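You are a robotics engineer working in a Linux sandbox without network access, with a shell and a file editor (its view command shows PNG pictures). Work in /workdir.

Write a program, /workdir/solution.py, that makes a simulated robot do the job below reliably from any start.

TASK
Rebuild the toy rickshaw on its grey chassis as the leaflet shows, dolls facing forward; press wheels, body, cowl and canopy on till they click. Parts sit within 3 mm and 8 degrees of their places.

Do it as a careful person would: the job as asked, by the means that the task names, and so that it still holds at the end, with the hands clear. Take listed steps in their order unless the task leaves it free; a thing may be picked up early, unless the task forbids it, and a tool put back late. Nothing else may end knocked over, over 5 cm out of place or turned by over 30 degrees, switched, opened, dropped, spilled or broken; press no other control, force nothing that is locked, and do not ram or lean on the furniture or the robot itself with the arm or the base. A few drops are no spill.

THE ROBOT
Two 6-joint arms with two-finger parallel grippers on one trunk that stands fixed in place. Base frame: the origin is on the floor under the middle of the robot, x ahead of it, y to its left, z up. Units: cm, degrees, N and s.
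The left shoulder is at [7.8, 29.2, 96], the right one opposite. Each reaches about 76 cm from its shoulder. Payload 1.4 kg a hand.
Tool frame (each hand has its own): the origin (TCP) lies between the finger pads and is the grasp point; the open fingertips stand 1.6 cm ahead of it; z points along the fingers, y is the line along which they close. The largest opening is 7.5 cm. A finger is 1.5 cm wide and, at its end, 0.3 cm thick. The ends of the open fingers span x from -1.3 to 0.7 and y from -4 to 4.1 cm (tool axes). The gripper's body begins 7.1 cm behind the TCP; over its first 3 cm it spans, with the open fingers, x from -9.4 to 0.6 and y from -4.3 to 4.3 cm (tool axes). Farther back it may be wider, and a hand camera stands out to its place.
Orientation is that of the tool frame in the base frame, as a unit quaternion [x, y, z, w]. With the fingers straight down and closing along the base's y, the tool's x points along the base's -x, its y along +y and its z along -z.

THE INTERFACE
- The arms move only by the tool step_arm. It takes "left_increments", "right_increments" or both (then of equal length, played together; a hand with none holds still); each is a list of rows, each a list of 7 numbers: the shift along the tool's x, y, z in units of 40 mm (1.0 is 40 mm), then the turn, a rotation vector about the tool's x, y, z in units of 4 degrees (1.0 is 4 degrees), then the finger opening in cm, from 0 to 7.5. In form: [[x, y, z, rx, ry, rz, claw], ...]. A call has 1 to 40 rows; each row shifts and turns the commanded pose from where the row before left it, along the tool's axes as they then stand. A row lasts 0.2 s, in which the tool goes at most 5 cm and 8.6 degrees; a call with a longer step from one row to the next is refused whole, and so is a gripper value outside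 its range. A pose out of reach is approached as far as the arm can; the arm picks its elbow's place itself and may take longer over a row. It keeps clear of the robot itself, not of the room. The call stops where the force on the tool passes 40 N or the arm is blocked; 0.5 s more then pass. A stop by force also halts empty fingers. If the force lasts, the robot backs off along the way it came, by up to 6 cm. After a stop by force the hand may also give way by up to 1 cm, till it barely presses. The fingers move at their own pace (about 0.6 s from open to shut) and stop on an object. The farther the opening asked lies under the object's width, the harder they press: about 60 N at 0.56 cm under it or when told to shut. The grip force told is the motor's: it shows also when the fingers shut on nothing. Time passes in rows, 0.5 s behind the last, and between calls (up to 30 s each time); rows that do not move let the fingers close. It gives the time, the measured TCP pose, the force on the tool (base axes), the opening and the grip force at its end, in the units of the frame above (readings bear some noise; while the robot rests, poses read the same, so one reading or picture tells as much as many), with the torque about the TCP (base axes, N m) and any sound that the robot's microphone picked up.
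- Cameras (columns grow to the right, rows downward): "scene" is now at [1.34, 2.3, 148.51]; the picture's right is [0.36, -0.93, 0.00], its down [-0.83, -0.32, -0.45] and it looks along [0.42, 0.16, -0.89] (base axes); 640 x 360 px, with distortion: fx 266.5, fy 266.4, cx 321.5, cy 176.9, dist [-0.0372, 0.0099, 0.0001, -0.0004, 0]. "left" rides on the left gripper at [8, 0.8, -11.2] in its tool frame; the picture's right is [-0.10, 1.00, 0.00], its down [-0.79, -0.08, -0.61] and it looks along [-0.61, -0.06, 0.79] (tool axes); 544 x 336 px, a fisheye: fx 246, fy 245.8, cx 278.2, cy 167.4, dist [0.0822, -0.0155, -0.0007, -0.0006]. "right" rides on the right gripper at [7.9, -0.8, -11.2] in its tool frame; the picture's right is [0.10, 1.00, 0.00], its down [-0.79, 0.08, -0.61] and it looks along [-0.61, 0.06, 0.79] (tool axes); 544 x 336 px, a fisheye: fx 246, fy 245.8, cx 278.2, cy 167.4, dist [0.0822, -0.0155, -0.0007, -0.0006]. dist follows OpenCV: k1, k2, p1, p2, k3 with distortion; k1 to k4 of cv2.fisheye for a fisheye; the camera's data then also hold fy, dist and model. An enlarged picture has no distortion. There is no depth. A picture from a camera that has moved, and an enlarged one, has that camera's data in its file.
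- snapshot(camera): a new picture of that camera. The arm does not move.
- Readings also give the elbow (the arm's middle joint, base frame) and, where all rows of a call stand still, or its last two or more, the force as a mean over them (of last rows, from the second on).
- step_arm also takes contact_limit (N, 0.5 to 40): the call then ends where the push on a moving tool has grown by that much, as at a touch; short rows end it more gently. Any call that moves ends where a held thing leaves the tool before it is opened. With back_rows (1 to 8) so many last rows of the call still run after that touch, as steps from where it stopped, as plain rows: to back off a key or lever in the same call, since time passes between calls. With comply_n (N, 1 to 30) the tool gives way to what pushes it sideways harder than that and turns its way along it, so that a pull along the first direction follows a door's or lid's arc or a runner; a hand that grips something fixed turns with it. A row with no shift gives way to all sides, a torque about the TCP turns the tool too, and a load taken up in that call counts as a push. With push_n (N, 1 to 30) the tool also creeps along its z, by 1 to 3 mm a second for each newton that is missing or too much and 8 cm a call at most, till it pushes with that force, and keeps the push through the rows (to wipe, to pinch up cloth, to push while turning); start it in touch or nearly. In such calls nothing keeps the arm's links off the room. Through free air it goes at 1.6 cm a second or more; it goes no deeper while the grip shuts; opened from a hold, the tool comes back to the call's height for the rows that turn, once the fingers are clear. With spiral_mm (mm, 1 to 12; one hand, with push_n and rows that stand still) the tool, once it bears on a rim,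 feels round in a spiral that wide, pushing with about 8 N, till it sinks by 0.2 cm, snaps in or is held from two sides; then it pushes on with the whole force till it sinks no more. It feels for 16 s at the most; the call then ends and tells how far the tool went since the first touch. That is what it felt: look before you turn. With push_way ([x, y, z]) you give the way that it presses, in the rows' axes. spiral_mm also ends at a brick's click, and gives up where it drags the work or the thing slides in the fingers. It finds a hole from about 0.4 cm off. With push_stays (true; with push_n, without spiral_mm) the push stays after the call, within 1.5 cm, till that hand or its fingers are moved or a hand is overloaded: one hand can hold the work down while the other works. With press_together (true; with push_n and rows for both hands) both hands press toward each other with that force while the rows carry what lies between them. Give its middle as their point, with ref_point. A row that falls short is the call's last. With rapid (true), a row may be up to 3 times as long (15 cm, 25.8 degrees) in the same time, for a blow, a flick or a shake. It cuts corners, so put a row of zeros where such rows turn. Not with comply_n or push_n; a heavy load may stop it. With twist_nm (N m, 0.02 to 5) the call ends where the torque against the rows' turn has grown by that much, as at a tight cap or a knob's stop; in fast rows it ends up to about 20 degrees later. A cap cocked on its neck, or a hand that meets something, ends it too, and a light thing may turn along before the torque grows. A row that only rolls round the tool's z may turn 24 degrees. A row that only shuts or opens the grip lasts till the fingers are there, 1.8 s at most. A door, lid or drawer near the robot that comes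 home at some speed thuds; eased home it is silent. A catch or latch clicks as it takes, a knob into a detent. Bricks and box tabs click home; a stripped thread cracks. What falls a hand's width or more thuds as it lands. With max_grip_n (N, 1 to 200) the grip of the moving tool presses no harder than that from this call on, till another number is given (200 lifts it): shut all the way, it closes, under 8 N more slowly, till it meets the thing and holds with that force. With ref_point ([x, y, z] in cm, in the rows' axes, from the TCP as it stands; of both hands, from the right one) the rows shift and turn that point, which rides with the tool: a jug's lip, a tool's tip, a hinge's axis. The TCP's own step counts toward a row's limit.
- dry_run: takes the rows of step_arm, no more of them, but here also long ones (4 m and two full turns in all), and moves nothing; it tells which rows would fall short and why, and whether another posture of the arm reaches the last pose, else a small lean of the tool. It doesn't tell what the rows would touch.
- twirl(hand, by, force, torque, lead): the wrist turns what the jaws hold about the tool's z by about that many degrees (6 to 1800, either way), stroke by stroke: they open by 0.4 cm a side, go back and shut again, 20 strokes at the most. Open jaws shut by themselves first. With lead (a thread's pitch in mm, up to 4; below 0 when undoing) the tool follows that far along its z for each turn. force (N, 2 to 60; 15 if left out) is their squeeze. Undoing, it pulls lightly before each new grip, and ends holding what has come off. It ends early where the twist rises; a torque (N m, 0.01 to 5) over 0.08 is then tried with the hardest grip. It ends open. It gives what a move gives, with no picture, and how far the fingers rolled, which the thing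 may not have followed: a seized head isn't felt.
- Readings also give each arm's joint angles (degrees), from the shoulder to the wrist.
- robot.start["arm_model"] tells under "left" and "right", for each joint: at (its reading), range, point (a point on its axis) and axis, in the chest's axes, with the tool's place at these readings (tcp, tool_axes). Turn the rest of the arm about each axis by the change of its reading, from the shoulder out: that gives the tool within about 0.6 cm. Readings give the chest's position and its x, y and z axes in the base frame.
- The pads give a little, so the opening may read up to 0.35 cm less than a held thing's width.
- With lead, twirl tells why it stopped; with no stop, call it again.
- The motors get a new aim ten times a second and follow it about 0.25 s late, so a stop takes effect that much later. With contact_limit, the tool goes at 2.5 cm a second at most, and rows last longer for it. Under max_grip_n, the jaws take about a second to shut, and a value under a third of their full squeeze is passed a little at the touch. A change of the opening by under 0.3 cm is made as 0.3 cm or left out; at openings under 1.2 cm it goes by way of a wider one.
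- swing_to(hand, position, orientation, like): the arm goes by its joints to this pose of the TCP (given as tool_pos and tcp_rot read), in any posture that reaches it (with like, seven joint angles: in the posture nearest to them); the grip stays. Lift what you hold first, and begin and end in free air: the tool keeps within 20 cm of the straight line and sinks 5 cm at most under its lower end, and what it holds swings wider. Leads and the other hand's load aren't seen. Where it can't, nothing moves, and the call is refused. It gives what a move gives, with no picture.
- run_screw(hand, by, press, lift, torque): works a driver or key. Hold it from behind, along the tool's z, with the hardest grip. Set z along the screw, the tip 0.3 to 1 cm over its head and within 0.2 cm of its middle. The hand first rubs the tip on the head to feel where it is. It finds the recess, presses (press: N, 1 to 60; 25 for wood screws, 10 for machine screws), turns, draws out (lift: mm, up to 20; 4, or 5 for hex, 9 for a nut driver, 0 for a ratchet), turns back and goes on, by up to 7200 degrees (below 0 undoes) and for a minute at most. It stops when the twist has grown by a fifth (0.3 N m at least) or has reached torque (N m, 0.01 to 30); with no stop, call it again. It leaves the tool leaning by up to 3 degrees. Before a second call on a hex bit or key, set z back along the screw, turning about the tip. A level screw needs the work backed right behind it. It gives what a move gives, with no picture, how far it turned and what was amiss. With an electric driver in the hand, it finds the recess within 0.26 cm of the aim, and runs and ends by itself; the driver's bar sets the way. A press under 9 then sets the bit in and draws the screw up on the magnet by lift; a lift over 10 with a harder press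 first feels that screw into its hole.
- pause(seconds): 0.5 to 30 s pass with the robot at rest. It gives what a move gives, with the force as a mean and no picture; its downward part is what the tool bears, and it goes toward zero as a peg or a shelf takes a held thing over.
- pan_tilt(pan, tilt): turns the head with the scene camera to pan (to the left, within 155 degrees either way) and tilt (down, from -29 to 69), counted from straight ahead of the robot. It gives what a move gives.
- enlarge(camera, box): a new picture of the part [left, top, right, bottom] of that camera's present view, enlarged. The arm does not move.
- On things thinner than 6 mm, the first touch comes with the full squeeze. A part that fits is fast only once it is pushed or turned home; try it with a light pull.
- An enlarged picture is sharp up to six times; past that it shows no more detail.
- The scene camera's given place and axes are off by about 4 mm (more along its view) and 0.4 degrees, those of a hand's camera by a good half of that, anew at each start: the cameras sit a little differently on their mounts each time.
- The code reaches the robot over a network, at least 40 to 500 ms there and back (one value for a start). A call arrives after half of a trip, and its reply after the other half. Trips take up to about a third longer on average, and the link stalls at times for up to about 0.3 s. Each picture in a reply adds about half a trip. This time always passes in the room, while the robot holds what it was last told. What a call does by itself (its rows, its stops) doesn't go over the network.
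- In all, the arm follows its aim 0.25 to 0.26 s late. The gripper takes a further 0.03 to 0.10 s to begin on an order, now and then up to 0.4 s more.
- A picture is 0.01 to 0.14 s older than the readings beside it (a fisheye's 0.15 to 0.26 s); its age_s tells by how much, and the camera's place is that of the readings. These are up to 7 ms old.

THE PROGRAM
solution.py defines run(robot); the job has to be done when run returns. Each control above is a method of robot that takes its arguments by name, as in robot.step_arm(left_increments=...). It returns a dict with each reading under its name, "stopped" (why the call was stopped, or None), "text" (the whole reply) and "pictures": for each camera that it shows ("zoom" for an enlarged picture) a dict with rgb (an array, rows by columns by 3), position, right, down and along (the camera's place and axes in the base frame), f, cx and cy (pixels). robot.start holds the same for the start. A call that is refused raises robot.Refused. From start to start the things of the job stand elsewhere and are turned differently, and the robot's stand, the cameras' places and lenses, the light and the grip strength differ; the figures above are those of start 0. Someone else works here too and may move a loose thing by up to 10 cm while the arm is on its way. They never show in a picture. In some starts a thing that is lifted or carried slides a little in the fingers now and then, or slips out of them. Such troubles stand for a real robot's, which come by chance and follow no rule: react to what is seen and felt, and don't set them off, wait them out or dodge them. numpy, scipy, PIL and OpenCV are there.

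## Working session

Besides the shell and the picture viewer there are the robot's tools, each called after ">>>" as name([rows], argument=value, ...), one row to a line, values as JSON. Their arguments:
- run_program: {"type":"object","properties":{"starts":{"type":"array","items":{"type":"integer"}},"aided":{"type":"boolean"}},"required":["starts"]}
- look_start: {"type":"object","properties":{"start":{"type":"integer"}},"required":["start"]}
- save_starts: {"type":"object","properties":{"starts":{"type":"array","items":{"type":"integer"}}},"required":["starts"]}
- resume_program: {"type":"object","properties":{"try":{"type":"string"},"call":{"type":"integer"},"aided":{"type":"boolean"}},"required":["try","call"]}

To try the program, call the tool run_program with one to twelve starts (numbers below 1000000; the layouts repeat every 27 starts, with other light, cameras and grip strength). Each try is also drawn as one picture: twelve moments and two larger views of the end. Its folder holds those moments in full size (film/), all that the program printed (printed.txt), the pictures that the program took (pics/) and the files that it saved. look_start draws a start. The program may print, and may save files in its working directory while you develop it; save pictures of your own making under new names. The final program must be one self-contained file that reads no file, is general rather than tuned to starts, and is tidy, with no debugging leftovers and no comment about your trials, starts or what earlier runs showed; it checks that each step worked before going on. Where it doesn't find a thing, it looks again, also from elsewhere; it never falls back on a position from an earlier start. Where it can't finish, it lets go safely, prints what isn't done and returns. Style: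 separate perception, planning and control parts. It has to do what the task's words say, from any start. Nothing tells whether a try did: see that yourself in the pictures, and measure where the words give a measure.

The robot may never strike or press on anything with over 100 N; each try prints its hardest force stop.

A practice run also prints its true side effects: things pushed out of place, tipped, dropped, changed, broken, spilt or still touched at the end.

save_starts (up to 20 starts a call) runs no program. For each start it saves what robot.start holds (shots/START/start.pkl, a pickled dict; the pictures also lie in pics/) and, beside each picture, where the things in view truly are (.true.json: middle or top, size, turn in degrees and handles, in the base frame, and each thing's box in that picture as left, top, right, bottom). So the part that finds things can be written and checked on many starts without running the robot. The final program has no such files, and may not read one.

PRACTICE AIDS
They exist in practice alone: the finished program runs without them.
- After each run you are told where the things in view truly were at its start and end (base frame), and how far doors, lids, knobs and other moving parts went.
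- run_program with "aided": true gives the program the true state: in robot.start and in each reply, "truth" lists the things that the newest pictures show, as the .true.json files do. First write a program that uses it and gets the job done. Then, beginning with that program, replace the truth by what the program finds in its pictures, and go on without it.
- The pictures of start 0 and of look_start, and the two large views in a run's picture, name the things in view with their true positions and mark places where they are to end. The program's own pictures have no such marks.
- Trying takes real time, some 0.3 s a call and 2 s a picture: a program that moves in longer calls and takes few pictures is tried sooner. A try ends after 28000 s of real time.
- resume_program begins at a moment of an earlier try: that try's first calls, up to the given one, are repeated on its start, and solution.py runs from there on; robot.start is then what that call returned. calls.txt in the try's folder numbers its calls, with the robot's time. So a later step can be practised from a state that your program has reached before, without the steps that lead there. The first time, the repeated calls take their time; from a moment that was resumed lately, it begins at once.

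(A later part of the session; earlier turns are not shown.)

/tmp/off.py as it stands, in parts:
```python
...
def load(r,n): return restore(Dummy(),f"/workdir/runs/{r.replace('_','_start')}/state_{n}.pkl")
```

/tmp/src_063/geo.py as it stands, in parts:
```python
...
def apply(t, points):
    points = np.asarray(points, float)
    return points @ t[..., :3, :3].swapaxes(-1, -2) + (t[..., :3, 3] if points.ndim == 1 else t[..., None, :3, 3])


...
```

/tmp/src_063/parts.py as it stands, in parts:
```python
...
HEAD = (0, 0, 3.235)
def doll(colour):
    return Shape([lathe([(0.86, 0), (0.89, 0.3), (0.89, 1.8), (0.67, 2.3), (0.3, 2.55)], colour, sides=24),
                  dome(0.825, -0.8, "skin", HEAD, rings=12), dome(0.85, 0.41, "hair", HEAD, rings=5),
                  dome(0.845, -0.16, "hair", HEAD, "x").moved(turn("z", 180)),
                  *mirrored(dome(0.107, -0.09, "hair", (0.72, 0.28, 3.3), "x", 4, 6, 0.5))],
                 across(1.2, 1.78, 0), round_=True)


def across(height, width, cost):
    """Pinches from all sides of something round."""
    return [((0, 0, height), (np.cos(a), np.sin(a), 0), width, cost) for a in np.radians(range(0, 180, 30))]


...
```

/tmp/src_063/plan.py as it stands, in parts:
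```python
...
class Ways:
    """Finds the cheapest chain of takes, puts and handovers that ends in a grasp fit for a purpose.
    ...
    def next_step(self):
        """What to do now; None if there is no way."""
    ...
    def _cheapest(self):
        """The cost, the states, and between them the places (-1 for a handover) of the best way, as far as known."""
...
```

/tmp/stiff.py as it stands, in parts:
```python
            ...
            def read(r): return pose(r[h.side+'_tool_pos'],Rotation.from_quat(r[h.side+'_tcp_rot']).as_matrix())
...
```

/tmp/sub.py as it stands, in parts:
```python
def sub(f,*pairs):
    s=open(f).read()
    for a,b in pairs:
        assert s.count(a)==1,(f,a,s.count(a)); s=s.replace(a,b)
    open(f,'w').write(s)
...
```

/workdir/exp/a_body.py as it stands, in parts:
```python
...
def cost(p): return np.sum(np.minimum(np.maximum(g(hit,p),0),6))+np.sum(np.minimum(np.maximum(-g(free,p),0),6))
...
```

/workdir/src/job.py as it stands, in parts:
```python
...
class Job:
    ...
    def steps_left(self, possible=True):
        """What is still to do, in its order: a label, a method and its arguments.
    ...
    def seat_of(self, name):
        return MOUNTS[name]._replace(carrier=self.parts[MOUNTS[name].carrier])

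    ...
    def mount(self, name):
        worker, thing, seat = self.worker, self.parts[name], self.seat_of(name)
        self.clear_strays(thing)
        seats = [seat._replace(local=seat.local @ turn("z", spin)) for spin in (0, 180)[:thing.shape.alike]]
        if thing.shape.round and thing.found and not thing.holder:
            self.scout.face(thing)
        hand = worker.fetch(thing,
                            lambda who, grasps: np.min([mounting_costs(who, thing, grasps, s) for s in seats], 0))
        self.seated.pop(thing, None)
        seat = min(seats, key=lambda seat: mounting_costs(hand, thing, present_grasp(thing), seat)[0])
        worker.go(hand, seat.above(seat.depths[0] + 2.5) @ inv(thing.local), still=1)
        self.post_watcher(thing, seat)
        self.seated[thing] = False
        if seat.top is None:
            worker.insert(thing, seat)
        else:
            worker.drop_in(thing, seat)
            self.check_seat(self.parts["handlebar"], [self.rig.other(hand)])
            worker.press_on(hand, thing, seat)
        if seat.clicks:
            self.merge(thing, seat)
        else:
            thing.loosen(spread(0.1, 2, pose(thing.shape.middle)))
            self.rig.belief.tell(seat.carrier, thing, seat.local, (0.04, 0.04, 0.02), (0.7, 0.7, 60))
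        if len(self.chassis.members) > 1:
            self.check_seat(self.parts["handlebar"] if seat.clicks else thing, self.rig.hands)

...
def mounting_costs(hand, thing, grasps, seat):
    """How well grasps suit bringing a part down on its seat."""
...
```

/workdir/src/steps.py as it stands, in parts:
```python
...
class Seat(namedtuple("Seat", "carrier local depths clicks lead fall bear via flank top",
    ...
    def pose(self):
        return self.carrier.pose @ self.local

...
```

```bash
cd /workdir && grep -E "CHECKPOINT|PRINT|RUMMAGE|  take |  put |END|Error|  lost" runs/065_start96/log.txt | sed -E 's/ +/ /g' | cut -c1-170
```

```text
CHECKPOINT mount_the_handlebar call 576 clock 850.6 cpu 1
 take 576 handlebar right w 3.4 at [-0.3 0. 0.64] z [-0.45 0. -0.89] x [ 0.89 0. -0.45] 
PRINT 614 Trying to mount the handlebar: the seat does not sit right
CHECKPOINT mount_the_seat call 614 clock 903.9 cpu 9
 take 614 seat left w 0.38 at [-1.3 0.25 2.52] z [ 0. 0. -1.] x [ 0. -1. 0.] 
CHECKPOINT mount_the_driver call 650 clock 955.6 cpu 16
 take 658 driver right w 1.78 at [ 0.14 -0.24 0.82] z [ 0.29 -0.51 -0.81] x [-0.4 0.7 -0.59] 
 put 667 driver right w 1.77 at [ 0.15 -0.27 0.7 ] z [ 0.3 -0.51 -0.8 ] x [-0.4 0.7 -0.59] [37. 1. 73.96]
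 take 677 driver left w 1.78 at [-0.15 0. 0.75] z [-0.31 0. -0.95] x [ 0.95 -0. -0.31] 
CHECKPOINT mount_the_passenger call 717 clock 1058.6 cpu 29
 take 723 passenger left w 1.78 at [-0.12 0.07 0.92] z [-0.61 0.35 -0.71] x [ 0.61 -0.35 -0.71] 
PRINT SABOTAGE 743 passenger sea y1 ben y1 han y-1 dri y1 pas [ 2.9 0.7 -2. ] y98 t115
PRINT 743 Trying to mount the passenger: sabotage
CHECKPOINT mount_the_passenger call 743 clock 1100.7 cpu 32
 RUMMAGE 762 passenger [ 2.9 0.8 -2. ] t115 | true sea y1 ben y1 han y-1 dri y1 pas [ 2.9 0.7 -2. ] y98 t115
PRINT 769 Trying to mount the passenger: no grasp of the passenger will do
CHECKPOINT mount_the_passenger call 769 clock 1184.3 cpu 62
 RUMMAGE 787 passenger [ 2.9 0.8 -2. ] t115 | true sea y1 ben y1 han y-1 dri y1 pas [ 2.9 0.7 -2. ] y98 t115
 lost level 73.92
 lost level 73.91
 lost level 73.88
PRINT 809 Trying to mount the passenger: no grasp of the passenger will do
CHECKPOINT mount_the_passenger call 809 clock 1308.2 cpu 113
 RUMMAGE 826 passenger [ 2.9 0.7 -1.9] t113 | true sea y1 ben y1 han y-1 dri y1 pas [ 2.9 0.7 -2. ] y98 t115
PRINT 834 Trying to mount the passenger: no grasp of the passenger will do
CHECKPOINT mount_the_passenger call 834 clock 1396.3 cpu 142
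 RUMMAGE 851 passenger [ 2.9 0.7 -2. ] t115 | true sea y1 ben y1 han y-1 dri y1 pas [ 2.9 0.7 -2. ] y98 t115
 lost level 73.86
 lost level 73.86
 lost level 73.87
PRINT 871 Trying to mount the passenger: no grasp of the passenger will do
CHECKPOINT mount_the_passenger call 871 clock 1518.1 cpu 194
 RUMMAGE 889 passenger [ 2.9 0.7 -2. ] t114 | true sea y1 ben y1 han y-1 dri y1 pas [ 2.9 0.7 -2. ] y98 t115
PRINT 897 Trying to mount the passenger: no grasp of the passenger will do
CHECKPOINT mount_the_passenger call 897 clock 1615.6 cpu 225
 RUMMAGE 915 passenger [ 2.9 0.8 -2. ] t114 | true sea y1 ben y1 han y-1 dri y1 pas [ 2.9 0.7 -2. ] y98 t115
PRINT 923 Trying to mount the passenger: no grasp of the passenger will do
PRINT 925 Not done: mount the passenger, mount the canopy, mount the suitcase
END 925 1711.8 254
```

```bash
cd /workdir && grep -n "^def grasps_of" -B3 -A42 src/plan.py; grep -n "def crowding" -A22 src/plan.py;  grep -n "def opening" -A8 src/plan.py; grep -n "^def visit_costs" -A22 src/plan.py; grep -n "^TIGHT\|^SPARE\|^PAD_GIVE\|TIGHT, " src/*.py | head -5; python exp/pc.py 065_96 4 330 755-762 >/dev/null
```

```text
193-
194-
195-@functools.lru_cache(maxsize=32)
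196:def grasps_of(shape):
197-    """Every way to close the fingers on a shape's pinches without touching it elsewhere."""
198-    poses, widths, costs = [], [], []
199-    for middle, axis, width, cost in shape.pinches:
200-        for sign in (1, -1):
201-            closing = sign * direction(axis)
202-            first = pose(middle, frame_along(-UP if abs(closing[2]) < 0.5 else (1, 0, 0), closing))
203-            for x, z, shallowness in PAD_POINTS:
204-                poses += list(first @ turn("y", np.arange(0, 360, 9)) @ shift(-x, 0, -z))
205-                widths += [width] * 40
206-                costs += [cost + shallowness] * 40
207-    poses, widths, costs = np.array(poses), np.array(widths), np.array(costs)
208-    free = in_batches(lambda tools, width: shape.gap(np.eye(4), hand_spheres(tools, width + 0.4)), poses, widths) > 0.05
209-    return Grasps(poses[free], widths[free], costs[free])
210-
211-
212-def present_grasp(thing):
213-    """The grasp in which a thing is held. It can be kept, but not be taken anew."""
214-    return Grasps(inv(thing.local)[None], np.array([thing.holder.width + PAD_GIVE]), np.array([np.inf]))
215-
216-
217-def lean(tools):
218-    """By how many degrees tools point away from straight down."""
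219-    return angle_to(tools[..., :3, 2], -UP)
220-
221-
222-def visit_costs(hand, shape, grasps, places):
223-    """For each place and grasp, how awkward it is to have the hand there. At all places the shape lies alike."""
224-    support = apply(places[0], shape.corners)[:, 2].min()
225-    least = np.where(np.isfinite(grasps.cost), 0.04, -0.15)
226-    clear = np.flatnonzero(lowest(hand_spheres(places[0] @ grasps.pose, grasps.width + SPARE)) > support + least)
227-    costs = np.full((len(places), len(grasps.pose)), np.inf)
228-    for row, place in zip(costs, places):
229-        tools = place @ grasps.pose[clear]
230-        row[clear] = reach_cost(hand, tools, tools @ shift(z=-3), shift(z=2.5) @ tools) + (lean(tools) / 40) ** 2
231-    return costs
232-
233-
234-Step = namedtuple("Step", "kind hand grasp width place")
235-
236-
237-class Ways:
238-    """Finds the cheapest chain of takes, puts and handovers that ends in a grasp fit for a purpose.
104:    def crowding(self, costs, tools, widths):
105-        """Adds to the finite costs of grasping at tool poses what the nearness of things costs."""
106-        costs, open_ = costs.copy(), np.flatnonzero(np.isfinite(costs))
107-        gaps = functools.partial(self.gaps, table=False)
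108-        tight = in_batches(gaps, tools[open_], widths[open_] + TIGHT)
109-        spare, roomy = tight.copy(), (tight > 0.02) & (tight < 1)
110-        spare[roomy] = np.minimum(tight[roomy], in_batches(gaps, tools[open_[roomy]], widths[open_[roomy]] + SPARE))
111-        nearness = np.minimum(penalty(spare, 0.7, 0.02), 3 + penalty(tight, 0.7, -0.03))
112-        costs[open_] += nearness + 3 * self.is_blind(tools[open_])
113-        return costs
114-
115-    def is_blind(self, tools):
116-        """At which poses something stands between the camera and the fingertips."""
117-        return np.any([shape.gap(t, moved(tools, SIGHT_LINE), 0.1) < 0 for shape, t in self.placed], 0)
118-
119-    def opening(self, tool, width):
120-        """How wide the fingers may open about something of this width."""
121-        return min(7.5, width + np.clip(SPARE + 2 * self.gaps(tool, width + SPARE, table=False) - 0.4, TIGHT, SPARE))
122-
123-    def route(self, goal, width, berth=None, margin=1.5):
124-        """Poses that lead to `goal` by a margin clear of everything, and by a berth of the other arm; or None."""
125-        hand, berth = self.hand, berth or self.hand.rig.berth
126-        start, (end, leeway) = hand.joints, hand.solve(goal)
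119:    def opening(self, tool, width):
120-        """How wide the fingers may open about something of this width."""
121-        return min(7.5, width + np.clip(SPARE + 2 * self.gaps(tool, width + SPARE, table=False) - 0.4, TIGHT, SPARE))
122-
123-    def route(self, goal, width, berth=None, margin=1.5):
124-        """Poses that lead to `goal` by a margin clear of everything, and by a berth of the other arm; or None."""
125-        hand, berth = self.hand, berth or self.hand.rig.berth
126-        start, (end, leeway) = hand.joints, hand.solve(goal)
127-        if leeway < 0:
222:def visit_costs(hand, shape, grasps, places):
223-    """For each place and grasp, how awkward it is to have the hand there. At all places the shape lies alike."""
224-    support = apply(places[0], shape.corners)[:, 2].min()
225-    least = np.where(np.isfinite(grasps.cost), 0.04, -0.15)
226-    clear = np.flatnonzero(lowest(hand_spheres(places[0] @ grasps.pose, grasps.width + SPARE)) > support + least)
227-    costs = np.full((len(places), len(grasps.pose)), np.inf)
228-    for row, place in zip(costs, places):
229-        tools = place @ grasps.pose[clear]
230-        row[clear] = reach_cost(hand, tools, tools @ shift(z=-3), shift(z=2.5) @ tools) + (lean(tools) / 40) ** 2
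231-    return costs
232-
233-
234-Step = namedtuple("Step", "kind hand grasp width place")
235-
236-
237-class Ways:
238-    """Finds the cheapest chain of takes, puts and handovers that ends in a grasp fit for a purpose.
239-    `purpose(hand, grasps)` gives each grasp's cost for it. A state is a hand together with a grasp."""
240-
241-    PUT, PASS = 6.0, 16.0
242-
243-    def __init__(self, rig, thing, purpose, hands):
244-        self.rig, self.thing, self.hands = rig, thing, hands
src/plan.py:121:        return min(7.5, width + np.clip(SPARE + 2 * self.gaps(tool, width + SPARE, table=False) - 0.4, TIGHT, SPARE))
src/plan.py:189:SPARE, TIGHT = 1.0, 0.45  # by how much the fingers open wider than what they take, with room and without
src/plan.py:190:PAD_GIVE = 0.09  # by how much the opening reads less than what is gripped
src/steps.py:162:        blocked = Room(hand, thing.members).gaps(goal, step.width + TIGHT, table=False) < -0.1
```

View /tmp/a.png

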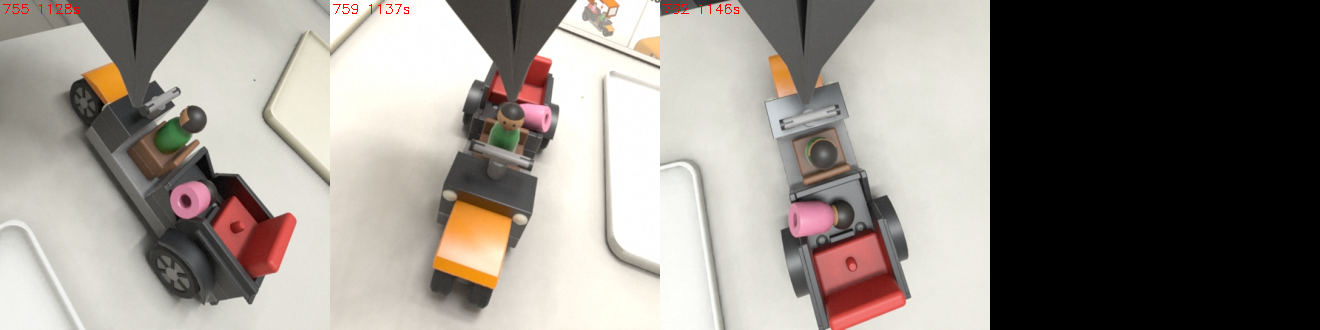

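```bash
cd /workdir && sed -n 186,192p src/plan.py; sed -n 243,335p src/plan.py
```

```text
Grasps = namedtuple("Grasps", "pose width cost")  # tool poses in a thing's frame, with what belongs to each
SPARE, TIGHT = 1.0, 0.45  # by how much the fingers open wider than what they take, with room and without
PAD_GIVE = 0.09  # by how much the opening reads less than what is gripped
PAD_POINTS = [  # x and z of the points of the pads that may hold a thing, and what that costs
    (0.25, 1.34, 5.0), (0.27, 1.22, 2.0), (-0.1, 1.22, 2.5), (0, 1.05, 1.0), (-0.12, 0.62, 0.3), (-0.25, 0.17, 0.0)]
    def __init__(self, rig, thing, purpose, hands):
        self.rig, self.thing, self.hands = rig, thing, hands
        self.spin, self.holder = thing.free_spin(), thing.holder
        self.grasps = grasps_of(thing.shape)._replace(pose=self.spin @ grasps_of(thing.shape).pose)
        if self.holder:
            self.grasps = Grasps(*map(np.concatenate, zip(self.grasps, present_grasp(thing))))
        self.count = len(self.grasps.pose)
        self.grip_costs = np.concatenate([self.grasps.cost + thing.misses(hand, self.grasps.pose) for hand in hands])
        self.end_costs = np.concatenate([purpose(hand, self.grasps) for hand in hands])
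        self.rooms = [Room(hand, thing.members, alone=True) for hand in hands]
        self.places, self.place_costs = np.zeros((0, 4, 4)), np.zeros(0)
        self.visits = np.zeros((0, len(self.grip_costs)))
        self.handy, self.passes, self.checked = [], None, set()
        if self.holder:
            self.start = np.full(len(self.grip_costs), np.inf)
            self.start[(hands.index(self.holder) + 1) * self.count - 1] = 0
        else:
            self.start = self._crowded(thing.pose, self._visits(thing.pose[None])[0]) + self.grip_costs

    def next_step(self):
        """What to do now; None if there is no way."""
        stages = (None, self.PUT + 3), (self._add_places, self.PASS + 12), (self._add_passes, np.inf)
        for widen, good_enough in stages:
            if widen:
                widen()
            cost, states, vias = self._cheapest()
            while cost < good_enough and not self._confirm(states, vias):
                cost, states, vias = self._cheapest()
            if cost < good_enough:
                if not self.holder or not vias:
                    return self._step("keep" if self.holder else "take", states[0])
                if vias[0] >= 0:
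                    return self._step("put", states[0], self.places[vias[0]])
                return self._step("pass", states[1], self._meeting(*states[:2]))
        return None

    def _step(self, kind, state, place=None):
        hand, grasp = divmod(state, self.count)
        return Step(kind, self.hands[hand], self.grasps.pose[grasp], self.grasps.width[grasp], place)

    def _visits(self, places):
        return np.hstack([visit_costs(hand, self.thing.shape, self.grasps, places) for hand in self.hands])

    def _crowded(self, place, costs):
        return np.concatenate([room.crowding(part, place @ self.grasps.pose, self.grasps.width)
                               for room, part in zip(self.rooms, costs.reshape(len(self.hands), -1))])

    def _add_places(self):
        for rest, steadiness in self.thing.shape.rests:
            places, costs = free_places(self.rig, self.thing, rest @ inv(self.spin)) if steadiness >= 8 else ([], [])
            if len(places):
                self.places, self.visits = np.r_[self.places, places], np.r_[self.visits, self._visits(places)]
                self.place_costs = np.r_[self.place_costs, costs + self.PUT + penalty(steadiness, 18, 8) / 2]

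    def _add_passes(self):
        if len(self.hands) == 2:
            firm = np.flatnonzero(self.grasps.cost < 3.5)
            self.handy = np.union1d(np.random.default_rng(0).permutation(firm)[:500], [self.count - 1])
            along = self.grasps.pose[self.handy, :3, 2]
            self.passes = np.where(along @ along.T < 0.3, self.PASS, np.inf)

    def _cheapest(self):
        """The cost, the states, and between them the places (-1 for a handover) of the best way, as far as known."""
        costs, trail, best, everyone = self.start, [], (np.inf, [], []), np.arange(len(self.start))
        for _ in range(4):
            states, vias = [int(np.argmin(costs + self.end_costs))], []
            if (costs + self.end_costs)[states[0]] < best[0]:
                cost = (costs + self.end_costs)[states[0]]
                for before, via in trail[::-1]:
                    states, vias = [int(before[states[0]]), *states], [int(via[states[0]]), *vias]
                best = cost, states, vias
            if not len(self.places) or costs.min() + self.PUT >= best[0]:
                break
            putting = self.visits + costs
            taking = self.visits + (putting.min(1) + self.place_costs)[:, None]
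            via = taking.argmin(0)
            before, reached = putting.argmin(1)[via], taking[via, everyone]
            for giver in range(2 if len(self.handy) else 0):
                givers, takers = self.handy + giver * self.count, self.handy + (1 - giver) * self.count
                passing = self.passes + costs[givers, None]
                better = passing.min(0) < reached[takers]
                takers = takers[better]
                reached[takers], via[takers] = passing.min(0)[better], -1
                before[takers] = givers[passing.argmin(0)[better]]
            costs = reached + self.grip_costs
            trail.append((before, via))
        return best

    def _confirm(self, states, vias):
        """Looks closer at the first leg that was only thought to be free; tells whether all of them were known."""
        for giver, taker, via in zip(states, states[1:], vias):
            if via >= 0:
                if via not in self.checked:
```

```bash
cd /workdir && python - <<'E'
exec(open('/tmp/sub.py').read())
sub('src/parts.py',("                 across(1.2, 1.78, 0), round_=True)","                 across(1.2, 1.78, 0) + across(0.5, 1.78, 10) + across(HEAD[2], 1.66, 12), round_=True)"))
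E
cat > /tmp/t65.py <<'E'
exec(open('/tmp/off.py').read())
import time
job=load('065_96',769); th=job.parts['passenger']; th.found=True; seat=job.seat_of('passenger')
t0=time.time(); W=Ways(job.rig,th,lambda who,g:mounting_costs(who,th,g,seat),job.rig.hands)
print(W.count,np.isfinite(W.start).sum(),np.sort(W.start)[:5],time.time()-t0)
st=W.next_step(); print(st and (st.kind,st.hand.side,apply(st.grasp,(0,0,1.52)),(inv(job.chassis.pose)@th.pose@st.grasp)[:3,:3].T),time.time()-t0, W._cheapest())
for k in np.argsort(W.start)[:2000:200]:
    g=W.grasps.pose[k%W.count]; print(round(W.start[k],1),W.grasps.cost[k%W.count],(inv(job.chassis.pose)@th.pose@g)[:3,2].round(2))
E
python /tmp/t65.py
```

```text
8360 30 [20.25 20.37 20.54 20.62 20.65] 2.8803982734680176
('take', 'left', array([0.22, 0.21, 2.97]), array([[-0.26, -0.87, -0.41],
       [-0.96,  0.28,  0.01],
       [ 0.11,  0.4 , -0.91]])) 9.592860698699951 (np.float64(59.33959245951078), [6970, 15674, 9436], [86, 8])
20.3 14.0 [-0.06 -0.19 -0.98]
inf 0.3 [-0.54 -0.74 -0.39]
inf 1.0 [0.54 0.74 0.39]
inf 2.0 [ 0.73 -0.58  0.38]
inf 2.5 [ 0.36 -0.93  0.02]
inf 2.0 [-0.46  0.04 -0.89]
inf 5.0 [ 0.28 -0.73  0.62]
inf 0.0 [ 0.38 -0.49  0.78]
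inf 0.0 [-0.21 -0.71 -0.68]
inf 0.3 [0.21 0.71 0.68]
```

```bash
cd /workdir && sed "s|%PLAN%|{'suitcase':None}|; s|%ARGS%|state='/workdir/runs/065_start96/state_769.pkl',cap=1500|" /tmp/sab.py > solution.py
cat > exp/sg.sh <<'E'
for r in "$@"; do echo "== $r"; grep -E "PRINT|RUMMAGE|END|Error|STOP${X:-}" /workdir/runs/${r/_/_start}/log.txt | sed -E 's/ +/ /g; s/\[ /[/g; s/ \]/]/g; s/Trying to //; s/PRINT //; s/ (sea|ben|han|dri|pas|can|sui) y-?[0-3]\b//g' | cut -c1-${W:-130}; done
E
```

```text
(no output)
```

>>> resume_program(try="065_start96", call=769, aided=true)

```text
start 96: the program ran to its end; ended at 1797 s after 363 calls; force stops 0; side effects: none; picture: runs/066_start96/film.png
truly, at the start (base frame, cm): rickshaw chassis middle [49.6, 18.4, 75.0], turned -14.0 degrees; rear bench middle [60.6, 44.4, 76.4], turned -81.0 degrees; passenger doll middle [61.8, 36.5, 76.4], turned -81.0 degrees; driver seat middle [47.6, -3.0, 76.0], turned -92.0 degrees; driver doll middle [60.6, -10.5, 76.4], turned 57.0 degrees; handlebar middle [44.9, -20.7, 75.7], turned -61.0 degrees; toy suitcase middle [50.4, -21.5, 75.2], turned -119.0 degrees; rickshaw wheel middle [49.0, 54.3, 74.9], turned -81.0 degrees; rickshaw wheel middle [50.0, 47.3, 74.9], turned -81.0 degrees; rickshaw wheel middle [51.1, 40.4, 74.9], turned -81.0 degrees; rickshaw wheel middle [52.2, 33.5, 74.9], turned -81.0 degrees; rear body middle [59.1, 53.9, 76.0], turned -81.0 degrees; front cowl middle [57.7, -4.6, 75.7], turned -92.0 degrees; rickshaw canopy middle [57.2, -20.4, 77.6], turned 88.0 degrees; cream parts tray middle [56.3, 44.8, 74.7], turned -81.0 degrees; white parts tray middle [52.5, -14.3, 74.8], turned -92.0 degrees
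truly, at the end (base frame, cm): rickshaw chassis middle [45.0, 10.1, 76.0], turned -177.0 degrees; rear bench middle [50.6, 10.4, 79.1], turned -177.0 degrees; passenger doll middle [50.3, 10.4, 80.4], turned -175.0 degrees; driver seat middle [43.9, 10.0, 77.8], turned -176.0 degrees; driver doll middle [43.7, 10.1, 80.2], turned -177.0 degrees; handlebar middle [41.6, 9.8, 79.4], turned 1.0 degrees; toy suitcase middle [48.0, 10.3, 85.3], turned 3.0 degrees; rickshaw wheel middle [37.9, 10.6, 75.7], turned 3.0 degrees; rickshaw wheel middle [38.0, 8.7, 75.7], turned 3.0 degrees; rickshaw wheel middle [49.5, 13.4, 75.7], turned -177.0 degrees; rickshaw wheel middle [49.9, 7.3, 75.7], turned 3.0 degrees; rear body middle [49.2, 10.3, 77.8], turned -177.0 degrees; front cowl middle [39.5, 9.8, 77.6], turned -178.0 degrees; rickshaw canopy middle [46.3, 10.2, 82.1], turned -177.0 degrees; cream parts tray middle [56.3, 44.8, 74.7], turned -81.0 degrees; white parts tray middle [52.5, -14.3, 74.8], turned -92.0 degrees
```

```bash
cd /workdir && X='|  take |  put ' bash exp/sg.sh 066_96
```

```text
== 066_96
769 mount the passenger: the passenger is not found
 RUMMAGE 787 passenger [2.8 0.8 -2.] t115 | true pas [2.8 0.8 -2.] y-143 t115
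 take 792 bench left w 4.1 at [-1.82 0. 3.] z [-0.31 0. -0.95] x [0.95 0. -0.31] 
 put 804 bench left w 4.07 at [-1.76 -0.01 2.93] z [-0.3 -0. -0.95] x [0.95 -0.01 -0.3] [43.93 20.38 73.92]
 take 816 passenger left w 1.66 at [-0.21 0.05 3.02] z [-0.96 0.22 0.16] x [0.15 -0.03 0.99] 
 put 826 passenger left w 1.56 at [-0.19 0.04 3.21] z [-0.96 0.22 0.17] x [0.16 -0.04 0.99] [42.35 26.99 74.82]
 take 835 passenger left w 1.66 at [-0.32 0.07 2.9] z [-0.69 0.15 -0.71] x [-0.69 0.15 0.71] 
 take 874 bench left w 4.1 at [-1.82 0. 3.] z [-0.31 0. -0.95] x [0.95 0. -0.31] 
 take 949 canopy right w 5.65 at [-2.61 0. 2.76] z [0.59 0. -0.81] x [-0.81 0. -0.59] 
 put 963 canopy right w 5.7 at [-2.49 -0.01 2.74] z [0.59 0. -0.81] x [-0.81 0. -0.59] [40. 24.01 73.92]
 take 977 canopy left w 5.65 at [-3.38 0. 2.64] z [-0.31 0. -0.95] x [0.95 0. -0.31] 
1017 mount the canopy: the canopy meets something on its way down
 take 1066 suitcase right w 2.6 at [0.4 0. 0.83] z [0.71 0. -0.71] x [-0.71 0. -0.71] 
SABOTAGE 1086 suitcase sui [-0. -1.1 0.5] y-4 t24
1086 mount the suitcase: sabotage
 take 1090 suitcase left w 3.8 at [0. -0.35 0.65] z [0. -0.31 -0.95] x [0. 0.95 -0.31] 
1132 The rickshaw is built.
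END 1132 1797.3 102
```

```bash
cd /workdir && python - <<'E'
exec(open('/tmp/sub.py').read())
sub('src/job.py',('''        self.seated.pop(thing, None)
        seat = min(''','''        self.seated.pop(thing, None)
        if self.steps_left()[0][0] != f"mount the {name}":  # an earlier part had to come off to get at this one
            return
        seat = min('''))
E
W=150 bash exp/lg.sh 066_96 1003 1018 | grep -v "see\|view" | head -12; cp /tmp/stub.py solution.py; bash exp/fk.sh 2>&1 | cut -c1-100 | tail -20
```

```text
 CANOPY 1007 [-0.39 -0.05 0.71 -0.11 -0.15 -0.01] sea y0 ben y0 han y-2 dri y-1 pas y2 can [-0.2 -0. 0.6] y0 t2
 CANOPY 1013 [-0.09 -0.01 0.49 -0.06 0.03 -0.25] sea y0 ben y0 han y-2 dri y-1 pas y2 can [0.1 0.1 0.4] y0 t3
 BLOCKED 1016 left [0.1 0.16 0.02 0.18 0.09 -0.19] [1.6 -1.2 0.]
PRINT 1017 Trying to mount the canopy: the canopy meets something on its way down
CHECKPOINT mount_the_canopy call 1017 clock 1618.6 cpu 78
 COMPARE 1017 map [-0.8 -0.2 0.1] 0.2 tray [-0.5 0.2 0.1] y0 t0; LOST
The rickshaw is built.
7 [39.  3.] 180 mem 369 cpu 29 sim 441 calls 248 pics 118 tR:ch tL:wheel tL:wheel pR:ch tR:ch tL:whe
The rickshaw is built.
8 [39. 12.] -160 mem 369 cpu 29 sim 467 calls 267 pics 121 tL:ch pL:ch tR:ch tL:wheel tL:wheel pR:ch
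The rickshaw is built.
9 [37.  6.] 180 mem 272 cpu 27 sim 439 calls 250 pics 118 tL:ch pL:ch tR:ch tL:wheel tL:wheel pR:ch 
The rickshaw is built.
10 [37.  2.] -180 mem 274 cpu 22 sim 443 calls 250 pics 118 tL:ch pL:ch tR:ch tL:wheel tL:wheel pR:c
The rickshaw is built.
11 [33.  6.] 180 mem 336 cpu 36 sim 462 calls 267 pics 121 tL:ch pL:ch tR:ch tL:wheel tL:wheel pR:ch
The rickshaw is built.
12 [38.  8.] 180 mem 336 cpu 26 sim 447 calls 250 pics 118 tL:ch pL:ch tR:ch tL:wheel tL:wheel pR:ch
The rickshaw is built.
13 [38.  5.] 160 mem 336 cpu 27 sim 423 calls 234 pics 115 tR:ch tL:wheel tL:wheel pR:ch tR:ch tL:wh
The rickshaw is built.
14 [40. -0.] 160 mem 336 cpu 36 sim 473 calls 267 pics 121 tR:ch tL:wheel tL:wheel pR:ch tR:ch tL:wh
The rickshaw is built.
15 [42. 10.] 180 mem 336 cpu 38 sim 586 calls 337 pics 133 tL:ch pL:ch tR:ch tL:wheel tL:wheel pR:ch
The rickshaw is built.
16 [34.  7.] 180 mem 363 cpu 32 sim 429 calls 244 pics 118 tR:ch tL:wheel tL:wheel pR:ch tR:ch tL:wh
```

```bash
cd /workdir && cp -r src /tmp/src_067 && python exp/build.py /tmp/built_067.py | tail -1; sed "s|%PLAN%|2|; s|%ARGS%|cap=2200|" /tmp/sab.py > solution.py
```

```text
Traceback (most recent call last):
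  File "/workdir/exp/build.py", line 15, in <module>
    seat=take('steps','Seat'); assembly=take('job','DECK','BODY_AT','WHEELS_AT','BODY_VIA','MOUNTS','UNSTEADY','BAR_ENDS','BAR_LEANINGS','PARTS')
                                        ~~~~^^^^^^^^^^^^^^^^^^^^^^^^^^^^^^^^^^^^^^^^^^^^^^^^^^^^^^^^^^^^^^^^^^^^^^^^^^^^^^^^^^^^^^^^^^^^^^^^^^^^^
  File "/workdir/exp/build.py", line 13, in take
    got=[c for c in ALL[m] if not names or c['name'] in names]; assert not names or len(got)==len(names),(m,names)
                                                                       ^^^^^^^^^^^^^^^^^^^^^^^^^^^^^^^^^
AssertionError: ('job', ('DECK', 'BODY_AT', 'WHEELS_AT', 'BODY_VIA', 'MOUNTS', 'UNSTEADY', 'BAR_ENDS', 'BAR_LEANINGS', 'PARTS'))
```

>>> run_program(starts=[87,88,89,90,91,93], aided=true)

```text
start 87: the program ran to its end; ended at 1871 s after 953 calls; force stops 0; side effects: none; picture: runs/067_start87/film.png
truly, at the start (base frame, cm): rickshaw chassis middle [34.5, 14.9, 75.0], turned 34.0 degrees; rear bench middle [50.2, 40.2, 76.4], turned -90.0 degrees; passenger doll middle [50.2, 32.2, 76.4], turned -90.0 degrees; driver seat middle [37.7, -7.4, 76.0], turned -89.0 degrees; driver doll middle [41.1, -17.8, 76.4], turned -134.0 degrees; handlebar middle [55.5, -26.0, 74.5], turned -90.0 degrees; toy suitcase middle [33.8, -30.0, 75.2], turned -92.0 degrees; rickshaw wheel middle [40.1, 51.6, 74.9], turned -90.0 degrees; rickshaw wheel middle [40.2, 44.6, 74.9], turned -90.0 degrees; rickshaw wheel middle [40.2, 37.6, 74.9], turned -90.0 degrees; rickshaw wheel middle [40.3, 30.6, 74.9], turned -90.0 degrees; rear body middle [50.1, 49.8, 76.0], turned -90.0 degrees; front cowl middle [47.9, -8.6, 75.7], turned -89.0 degrees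; rickshaw canopy middle [47.4, -19.4, 77.6], turned 90.0 degrees; white parts tray middle [43.0, -18.5, 74.8], turned -89.0 degrees; cream parts tray middle [46.0, 41.2, 74.7], turned -90.0 degrees
truly, at the end (base frame, cm): rickshaw chassis middle [35.5, 6.4, 76.0], turned -179.0 degrees; rear bench middle [41.1, 6.4, 79.1], turned -179.0 degrees; passenger doll middle [37.6, 7.4, 78.6], turned 6.0 degrees; driver seat middle [34.4, 6.3, 77.8], turned -178.0 degrees; driver doll middle [34.3, 6.4, 80.2], turned -179.0 degrees; handlebar middle [32.0, 6.4, 79.4], turned -179.0 degrees; toy suitcase middle [33.7, -30.0, 75.2], turned -92.0 degrees; rickshaw wheel middle [28.4, 7.3, 75.7], turned 1.0 degrees; rickshaw wheel middle [28.4, 5.3, 75.7], turned 1.0 degrees; rickshaw wheel middle [40.2, 9.5, 75.7], turned -179.0 degrees; rickshaw wheel middle [40.2, 3.4, 75.7], turned 1.0 degrees; rear body middle [39.6, 6.4, 77.8], turned -179.0 degrees; front cowl middle [30.0, 6.3, 77.6], turned -179.0 degrees; rickshaw canopy middle [47.4, -19.4, 77.6], turned 89.0 degrees; cream parts tray middle [46.0, 41.2, 74.7], turned -90.0 degrees; white parts tray middle [42.9, -18.5, 74.8], turned -90.0 degrees

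start 88: the program ran to its end; ended at 1296 s after 762 calls; force stops 0; side effects: none; picture: runs/067_start88/film.png
truly, at the start (base frame, cm): rickshaw chassis middle [39.2, 6.1, 75.0], turned 8.0 degrees; rear bench middle [55.3, 34.5, 76.4], turned -94.0 degrees; passenger doll middle [54.8, 26.5, 76.4], turned -94.0 degrees; driver seat middle [44.4, -10.3, 76.0], turned -93.0 degrees; driver doll middle [39.1, -23.0, 76.4], turned -106.0 degrees; handlebar middle [43.7, -35.7, 75.7], turned -55.0 degrees; toy suitcase middle [41.9, -28.2, 75.2], turned 96.0 degrees; rickshaw wheel middle [46.0, 46.6, 74.9], turned -94.0 degrees; rickshaw wheel middle [45.6, 39.7, 74.9], turned -94.0 degrees; rickshaw wheel middle [45.1, 32.7, 74.9], turned -94.0 degrees; rickshaw wheel middle [44.7, 25.7, 74.9], turned -94.0 degrees; rear body middle [55.9, 44.1, 76.0], turned -94.0 degrees; front cowl middle [54.5, -12.2, 75.7], turned -93.0 degrees; rickshaw canopy middle [52.9, -23.8, 77.6], turned 58.0 degrees; white parts tray middle [48.9, -21.7, 74.8], turned -93.0 degrees; cream parts tray middle [51.2, 35.8, 74.7], turned -94.0 degrees
truly, at the end (base frame, cm): rickshaw chassis middle [41.1, 3.5, 76.0], turned 180.0 degrees; rear bench middle [46.8, 3.5, 79.1], turned -180.0 degrees; passenger doll middle [46.3, 3.6, 80.4], turned 179.0 degrees; driver seat middle [40.0, 3.6, 77.8], turned 179.0 degrees; driver doll middle [39.8, 3.6, 80.2], turned 178.0 degrees; handlebar middle [37.6, 3.5, 79.4], turned -1.0 degrees; toy suitcase middle [44.1, 3.5, 85.3], turned -179.0 degrees; rickshaw wheel middle [34.0, 4.5, 75.7], turned 0.0 degrees; rickshaw wheel middle [34.0, 2.6, 75.7], turned 0.0 degrees; rickshaw wheel middle [45.8, 0.4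, 75.7], turned 0.0 degrees; rear body middle [45.2, 3.5, 77.8], turned -180.0 degrees; front cowl middle [35.6, 3.6, 77.6], turned 179.0 degrees; rickshaw canopy middle [42.4, 3.5, 82.1], turned -180.0 degrees; cream parts tray middle [51.2, 35.8, 74.7], turned -94.0 degrees; white parts tray middle [48.9, -21.7, 74.8], turned -93.0 degrees

start 89: the program ran to its end; ended at 1967 s after 1132 calls; force stops 0; side effects: auto bar on the floor; picture: runs/067_start89/film.png
truly, at the start (base frame, cm): rickshaw chassis middle [50.6, 19.6, 75.0], turned 38.0 degrees; rear bench middle [53.6, 43.3, 76.4], turned -93.0 degrees; passenger doll middle [53.3, 35.3, 76.4], turned -93.0 degrees; driver seat middle [44.5, -1.5, 76.0], turned -92.0 degrees; driver doll middle [45.2, -17.7, 76.4], turned 96.0 degrees; handlebar middle [40.9, -13.4, 75.7], turned -177.0 degrees; toy suitcase middle [40.6, -25.7, 75.2], turned -29.0 degrees; rickshaw wheel middle [44.2, 55.2, 74.9], turned -93.0 degrees; rickshaw wheel middle [43.8, 48.3, 74.9], turned -93.0 degrees; rickshaw wheel middle [43.5, 41.3, 74.9], turned -93.0 degrees; rickshaw wheel middle [43.2, 34.3, 74.9], turned -93.0 degrees; rear body middle [54.1, 52.9, 76.0], turned -93.0 degrees; front cowl middle [54.6, -3.1, 75.7], turned -92.0 degrees; rickshaw canopy middle [54.1, -18.7, 77.6], turned -92.0 degrees; cream parts tray middle [49.5, 44.5, 74.7], turned -93.0 degrees; white parts tray middle [49.3, -12.8, 74.8], turned -92.0 degrees
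truly, at the end (base frame, cm): rickshaw chassis middle [40.3, 13.6, 76.0], turned -176.0 degrees; rear bench middle [46.0, 14.0, 79.1], turned -176.0 degrees; passenger doll middle [53.3, 35.3, 76.4], turned -93.0 degrees; driver seat middle [39.2, 13.4, 77.8], turned -176.0 degrees; driver doll middle [45.2, -17.7, 76.4], turned 96.0 degrees; handlebar middle [28.2, 21.0, 0.5], turned 39.0 degrees; toy suitcase middle [40.6, -25.7, 75.2], turned -29.0 degrees; rickshaw wheel middle [33.2, 14.0, 75.7], turned 4.0 degrees; rickshaw wheel middle [33.4, 12.1, 75.7], turned 4.0 degrees; rickshaw wheel middle [45.3, 10.8, 75.7], turned 4.0 degrees; rear body middle [44.5, 13.9, 77.8], turned -176.0 degrees; front cowl middle [34.8, 13.2, 77.6], turned -176.0 degrees; rickshaw canopy middle [54.1, -18.7, 77.6], turned -92.0 degrees; cream parts tray middle [49.5, 44.5, 74.7], turned -93.0 degrees; white parts tray middle [49.3, -12.8, 74.8], turned -92.0 degrees

start 90: the program ran to its end; ended at 1618 s after 946 calls; force stops 0; side effects: none; picture: runs/067_start90/film.png
truly, at the start (base frame, cm): rickshaw chassis middle [50.5, 13.5, 75.0], turned 5.0 degrees; rear bench middle [53.2, 35.1, 76.4], turned -102.0 degrees; passenger doll middle [51.5, 27.3, 76.4], turned -102.0 degrees; driver seat middle [43.2, -8.4, 76.0], turned -91.0 degrees; driver doll middle [42.2, -17.6, 76.4], turned 46.0 degrees; handlebar middle [40.0, -33.0, 75.7], turned 109.0 degrees; toy suitcase middle [44.3, -26.9, 75.2], turned -46.0 degrees; rickshaw wheel middle [45.9, 48.5, 74.9], turned -102.0 degrees; rickshaw wheel middle [44.4, 41.7, 74.9], turned -102.0 degrees; rickshaw wheel middle [42.9, 34.8, 74.9], turned -102.0 degrees; rickshaw wheel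 middle [41.4, 28.0, 74.9], turned -102.0 degrees; rear body middle [55.3, 44.5, 76.0], turned -102.0 degrees; front cowl middle [53.4, -9.9, 75.7], turned -91.0 degrees; rickshaw canopy middle [53.6, -35.3, 77.5], turned -107.0 degrees; cream parts tray middle [49.3, 37.0, 74.7], turned -102.0 degrees; white parts tray middle [48.2, -19.7, 74.8], turned -91.0 degrees
truly, at the end (base frame, cm): rickshaw chassis middle [39.9, 4.5, 76.0], turned -179.0 degrees; rear bench middle [45.6, 4.6, 79.1], turned -178.0 degrees; passenger doll middle [45.2, 4.7, 80.4], turned 178.0 degrees; driver seat middle [38.8, 4.5, 77.8], turned -178.0 degrees; driver doll middle [38.7, 4.5, 80.2], turned -180.0 degrees; handlebar middle [36.5, 4.5, 79.4], turned 180.0 degrees; toy suitcase middle [42.9, 4.5, 85.3], turned -178.0 degrees; rickshaw wheel middle [32.9, 5.4, 75.7], turned 1.0 degrees; rickshaw wheel middle [32.9, 3.4, 75.7], turned 1.0 degrees; rickshaw wheel middle [44.6, 7.7, 75.7], turned 1.0 degrees; rickshaw wheel middle [44.7, 1.5, 75.7], turned 1.0 degrees; rear body middle [44.1, 4.6, 77.8], turned -179.0 degrees; front cowl middle [34.4, 4.4, 77.6], turned -178.0 degrees; rickshaw canopy middle [41.3, 4.5, 82.1], turned -178.0 degrees; cream parts tray middle [49.3, 37.0, 74.7], turned -102.0 degrees; white parts tray middle [48.2, -19.7, 74.8], turned -91.0 degrees

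start 91: the program ran to its end; ended at 1314 s after 903 calls; force stops 0; side effects: none; picture: runs/067_start91/film.png
truly, at the start (base frame, cm): rickshaw chassis middle [55.3, 7.3, 75.0], turned -76.0 degrees; rear bench middle [53.2, 33.4, 76.4], turned -89.0 degrees; passenger doll middle [53.4, 25.4, 76.4], turned -89.0 degrees; driver seat middle [41.5, -12.1, 76.0], turned -85.0 degrees; driver doll middle [46.7, -19.8, 76.4], turned -64.0 degrees; handlebar middle [37.7, -25.2, 75.7], turned -130.0 degrees; toy suitcase middle [47.2, -25.7, 75.2], turned -63.0 degrees; rickshaw wheel middle [43.0, 44.7, 74.9], turned -89.0 degrees; rickshaw wheel middle [43.1, 37.7, 74.9], turned -89.0 degrees; rickshaw wheel middle [43.2, 30.7, 74.9], turned -89.0 degrees; rickshaw wheel middle [43.4, 23.7, 74.9], turned -89.0 degrees; rear body middle [53.0, 43.1, 76.0], turned -89.0 degrees; front cowl middle [51.8, -12.5, 75.7], turned -85.0 degrees; rickshaw canopy middle [56.5, -38.2, 77.5], turned -75.0 degrees; white parts tray middle [47.7, -22.8, 74.8], turned -85.0 degrees; cream parts tray middle [49.0, 34.3, 74.7], turned -89.0 degrees
truly, at the end (base frame, cm): rickshaw chassis middle [41.0, 2.2, 76.0], turned -179.0 degrees; rear bench middle [46.7, 2.3, 79.1], turned -179.0 degrees; passenger doll middle [46.3, 2.2, 80.4], turned 179.0 degrees; driver seat middle [39.9, 2.2, 77.8], turned -179.0 degrees; driver doll middle [39.8, 2.2, 80.2], turned 180.0 degrees; handlebar middle [37.6, 2.1, 79.4], turned -179.0 degrees; toy suitcase middle [44.0, 2.3, 85.3], turned 2.0 degrees; rickshaw wheel middle [33.9, 3.0, 75.7], turned 1.0 degrees; rickshaw wheel middle [34.0, 1.1, 75.7], turned -179.0 degrees; rickshaw wheel middle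 [45.7, 5.3, 75.7], turned -179.0 degrees; rickshaw wheel middle [45.8, -0.8, 75.7], turned 178.0 degrees; rear body middle [45.2, 2.3, 77.8], turned -179.0 degrees; front cowl middle [35.5, 2.1, 77.6], turned -178.0 degrees; rickshaw canopy middle [42.3, 2.2, 82.1], turned -179.0 degrees; cream parts tray middle [49.0, 34.3, 74.7], turned -89.0 degrees; white parts tray middle [47.7, -22.8, 74.8], turned -85.0 degrees

start 93: the program ran to its end; ended at 1225 s after 900 calls; force stops 0; side effects: none; picture: runs/067_start93/film.png
truly, at the start (base frame, cm): rickshaw chassis middle [52.8, 9.1, 75.0], turned 92.0 degrees; rear bench middle [54.8, 38.5, 76.4], turned -95.0 degrees; passenger doll middle [54.0, 30.5, 76.4], turned -95.0 degrees; driver seat middle [42.7, -5.4, 76.0], turned -90.0 degrees; driver doll middle [46.2, -15.3, 76.4], turned 38.0 degrees; handlebar middle [56.7, -12.0, 75.7], turned 94.0 degrees; toy suitcase middle [39.5, -30.0, 75.2], turned -178.0 degrees; rickshaw wheel middle [45.8, 50.8, 74.9], turned -95.0 degrees; rickshaw wheel middle [45.2, 43.8, 74.9], turned -95.0 degrees; rickshaw wheel middle [44.6, 36.9, 74.9], turned -95.0 degrees; rickshaw wheel middle [44.0, 29.9, 74.9], turned -95.0 degrees; rear body middle [55.6, 48.0, 76.0], turned -95.0 degrees; front cowl middle [52.9, -6.7, 75.7], turned -90.0 degrees; rickshaw canopy middle [51.5, -31.8, 77.5], turned -125.0 degrees; white parts tray middle [47.9, -16.5, 74.8], turned -90.0 degrees; cream parts tray middle [50.7, 39.8, 74.7], turned -95.0 degrees
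truly, at the end (base frame, cm): rickshaw chassis middle [39.8, 7.0, 76.0], turned -177.0 degrees; rear bench middle [45.5, 7.3, 79.1], turned -177.0 degrees; passenger doll middle [45.1, 7.3, 80.4], turned -178.0 degrees; driver seat middle [38.7, 6.9, 77.8], turned -177.0 degrees; driver doll middle [38.5, 6.9, 80.2], turned -177.0 degrees; handlebar middle [36.3, 6.7, 79.4], turned -177.0 degrees; toy suitcase middle [42.8, 7.2, 85.3], turned 4.0 degrees; rickshaw wheel middle [32.7, 7.5, 75.7], turned -177.0 degrees; rickshaw wheel middle [32.8, 5.6, 75.7], turned 3.0 degrees; rickshaw wheel middle [44.7, 4.2, 75.7], turned -177.0 degrees; rear body middle [44.0, 7.2, 77.8], turned -177.0 degrees; front cowl middle [34.3, 6.7, 77.6], turned -177.0 degrees; rickshaw canopy middle [41.1, 7.0, 82.1], turned -176.0 degrees; cream parts tray middle [50.7, 39.8, 74.7], turned -95.0 degrees; white parts tray middle [47.9, -16.5, 74.8], turned -90.0 degrees
```

```bash
cd /workdir; bash exp/sg.sh 067_87 067_88 067_89 067_90 067_91 067_93
```

```text
== 067_87
530 mount the handlebar: the handlebar was not gripped as planned
540 mount the handlebar: the handlebar was not gripped as planned
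SABOTAGE 625 handlebar
625 mount the handlebar: sabotage
 RUMMAGE 645 handlebar none | true
SABOTAGE 775 passenger sea [-0.2 0.1 -0.] y1 pas [3.2 -1. -1.8] y-175 t73
775 mount the passenger: sabotage
 RUMMAGE 793 passenger [3.2 -1. -1.8] t74 | true sea [-0.2 0.1 -0.] y1 pas [3.2 -1. -1.8] y-175 t73
800 mount the passenger: no grasp of the passenger will do
 RUMMAGE 818 passenger [3.2 -1. -1.8] t74 | true sea [-0.2 0.1 -0.] y1 pas [3.2 -1. -1.8] y-175 t73
836 mount the passenger: no grasp of the passenger will do
 RUMMAGE 856 passenger [3.2 -1. -1.8] t74 | true sea [-0.2 0.1 -0.] y1 pas [3.2 -1. -1.8] y-175 t73
863 mount the passenger: no grasp of the passenger will do
 RUMMAGE 883 passenger [3.2 -1. -1.8] t75 | true sea [-0.2 0.1 -0.] y1 pas [3.2 -1. -1.8] y-175 t73
898 mount the passenger: no grasp of the passenger will do
 RUMMAGE 918 passenger [3.2 -1. -1.8] t75 | true sea [-0.2 0.1 -0.] y1 pas [3.2 -1. -1.8] y-175 t73
925 mount the passenger: no grasp of the passenger will do
 RUMMAGE 944 passenger [3.2 -1. -1.8] t74 | true sea [-0.2 0.1 -0.] y1 pas [3.2 -1. -1.8] y-175 t73
951 mount the passenger: no grasp of the passenger will do
953 Not done: mount the passenger, mount the canopy, mount the suitcase
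END 953 1871.1 491
== 067_88
SABOTAGE 414 seat sea [-0.2 0.1 -0.] y-1
414 mount the seat: sabotage
SABOTAGE 441 bench sea [-0.2 0.1 -0.] y-1 ben [-1.1 -1. 2.3] y-8
441 mount the seat: sabotage
 RUMMAGE 460 bench [-1.2 -1.1 2.3] t1 | true sea [-0.2 0.1 -0.] y-1 ben [-1.1 -1. 2.3] y-8
762 The rickshaw is built.
END 762 1295.9 180
== 067_89
197 mount wheel 3: something lies where the chassis was to be put
SABOTAGE 577 handlebar sea [-0.2 0.1 -0.] y0
577 mount the handlebar: sabotage
 RUMMAGE 597 handlebar none | true sea [-0.2 0.1 -0.] y0
657 mount the handlebar: the handlebar was not gripped as planned
 RUMMAGE 749 handlebar none | true sea [-0.2 0.1 -0.] y0
749 mount the handlebar: the handlebar is not found
 RUMMAGE 770 handlebar none | true sea [-0.2 0.1 -0.] y0
 RUMMAGE 871 handlebar none | true sea [-0.2 0.1 -0.] y0
871 mount the handlebar: the handlebar is not found
 RUMMAGE 890 handlebar none | true sea [-0.2 0.1 -0.] y0
 RUMMAGE 981 handlebar none | true sea [-0.2 0.1 -0.] y0
981 mount the handlebar: the handlebar is not found
 RUMMAGE 1000 handlebar none | true sea [-0.2 0.1 -0.] y0
 RUMMAGE 1090 handlebar none | true sea [-0.2 0.1 -0.] y0
1090 mount the handlebar: the handlebar is not found
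 RUMMAGE 1110 handlebar none | true sea [-0.2 0.1 -0.] y0
1130 mount the handlebar: the handlebar is not where it was
1132 Not done: mount the handlebar, mount the driver, mount the passenger, mount the canopy, mount the suitcase
END 1132 1966.8 716
== 067_90
200 mount wheel 2: the wheel is not where it was
 STOP 550 stopped in row 2 (left hand): the force on the tool changed by as much as was asked; the commanded pose now lies on the 
SABOTAGE 687 passenger pas [3.2 -1.2 -1.6] y-25 t61
687 mount the passenger: sabotage
 RUMMAGE 705 passenger [3.2 -1.2 -1.6] t63 | true pas [3.2 -1.2 -1.6] y-25 t61
822 mount the canopy: the canopy does not sink into its place
SABOTAGE 900 suitcase sui [-0.4 -0.9 0.5] y-17 t26
900 mount the suitcase: sabotage
946 The rickshaw is built.
END 946 1617.7 270
== 067_91
111 mount wheel 1: the wheel is not where it was
SABOTAGE 462 seat sea [-0.1 -0.1 0.7] y0 t74
462 mount the seat: sabotage
 RUMMAGE 480 seat [-0.1 -0.1 0.7] t75 | true sea [-0.1 -0.1 0.7] y0 t74
SABOTAGE 682 passenger pas [2.4 0.1 -1.3] y113 t99
682 mount the passenger: sabotage
 RUMMAGE 701 passenger [2.4 0.1 -1.3] t99 | true pas [2.4 0.1 -1.3] y113 t99
903 The rickshaw is built.
END 903 1314.0 278
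== 067_93
SABOTAGE 540 handlebar sea [-0.2 -0.1 -0.] y0 han [-6. 0.1 -1.8] y86 t90
540 mount the handlebar: sabotage
 RUMMAGE 561 handlebar [-6. 0.2 -1.7] t90 | true sea [-0.2 -0.1 -0.] y0 han [-6. 0.1 -1.8] y86 t90
SABOTAGE 708 passenger pas [0.4 -1.1 -0.] y12
708 mount the passenger: sabotage
796 mount the canopy: the canopy does not sink into its place
894 mount the suitcase: the handlebar does not sit right
900 The rickshaw is built.
END 900 1225.4 238
```

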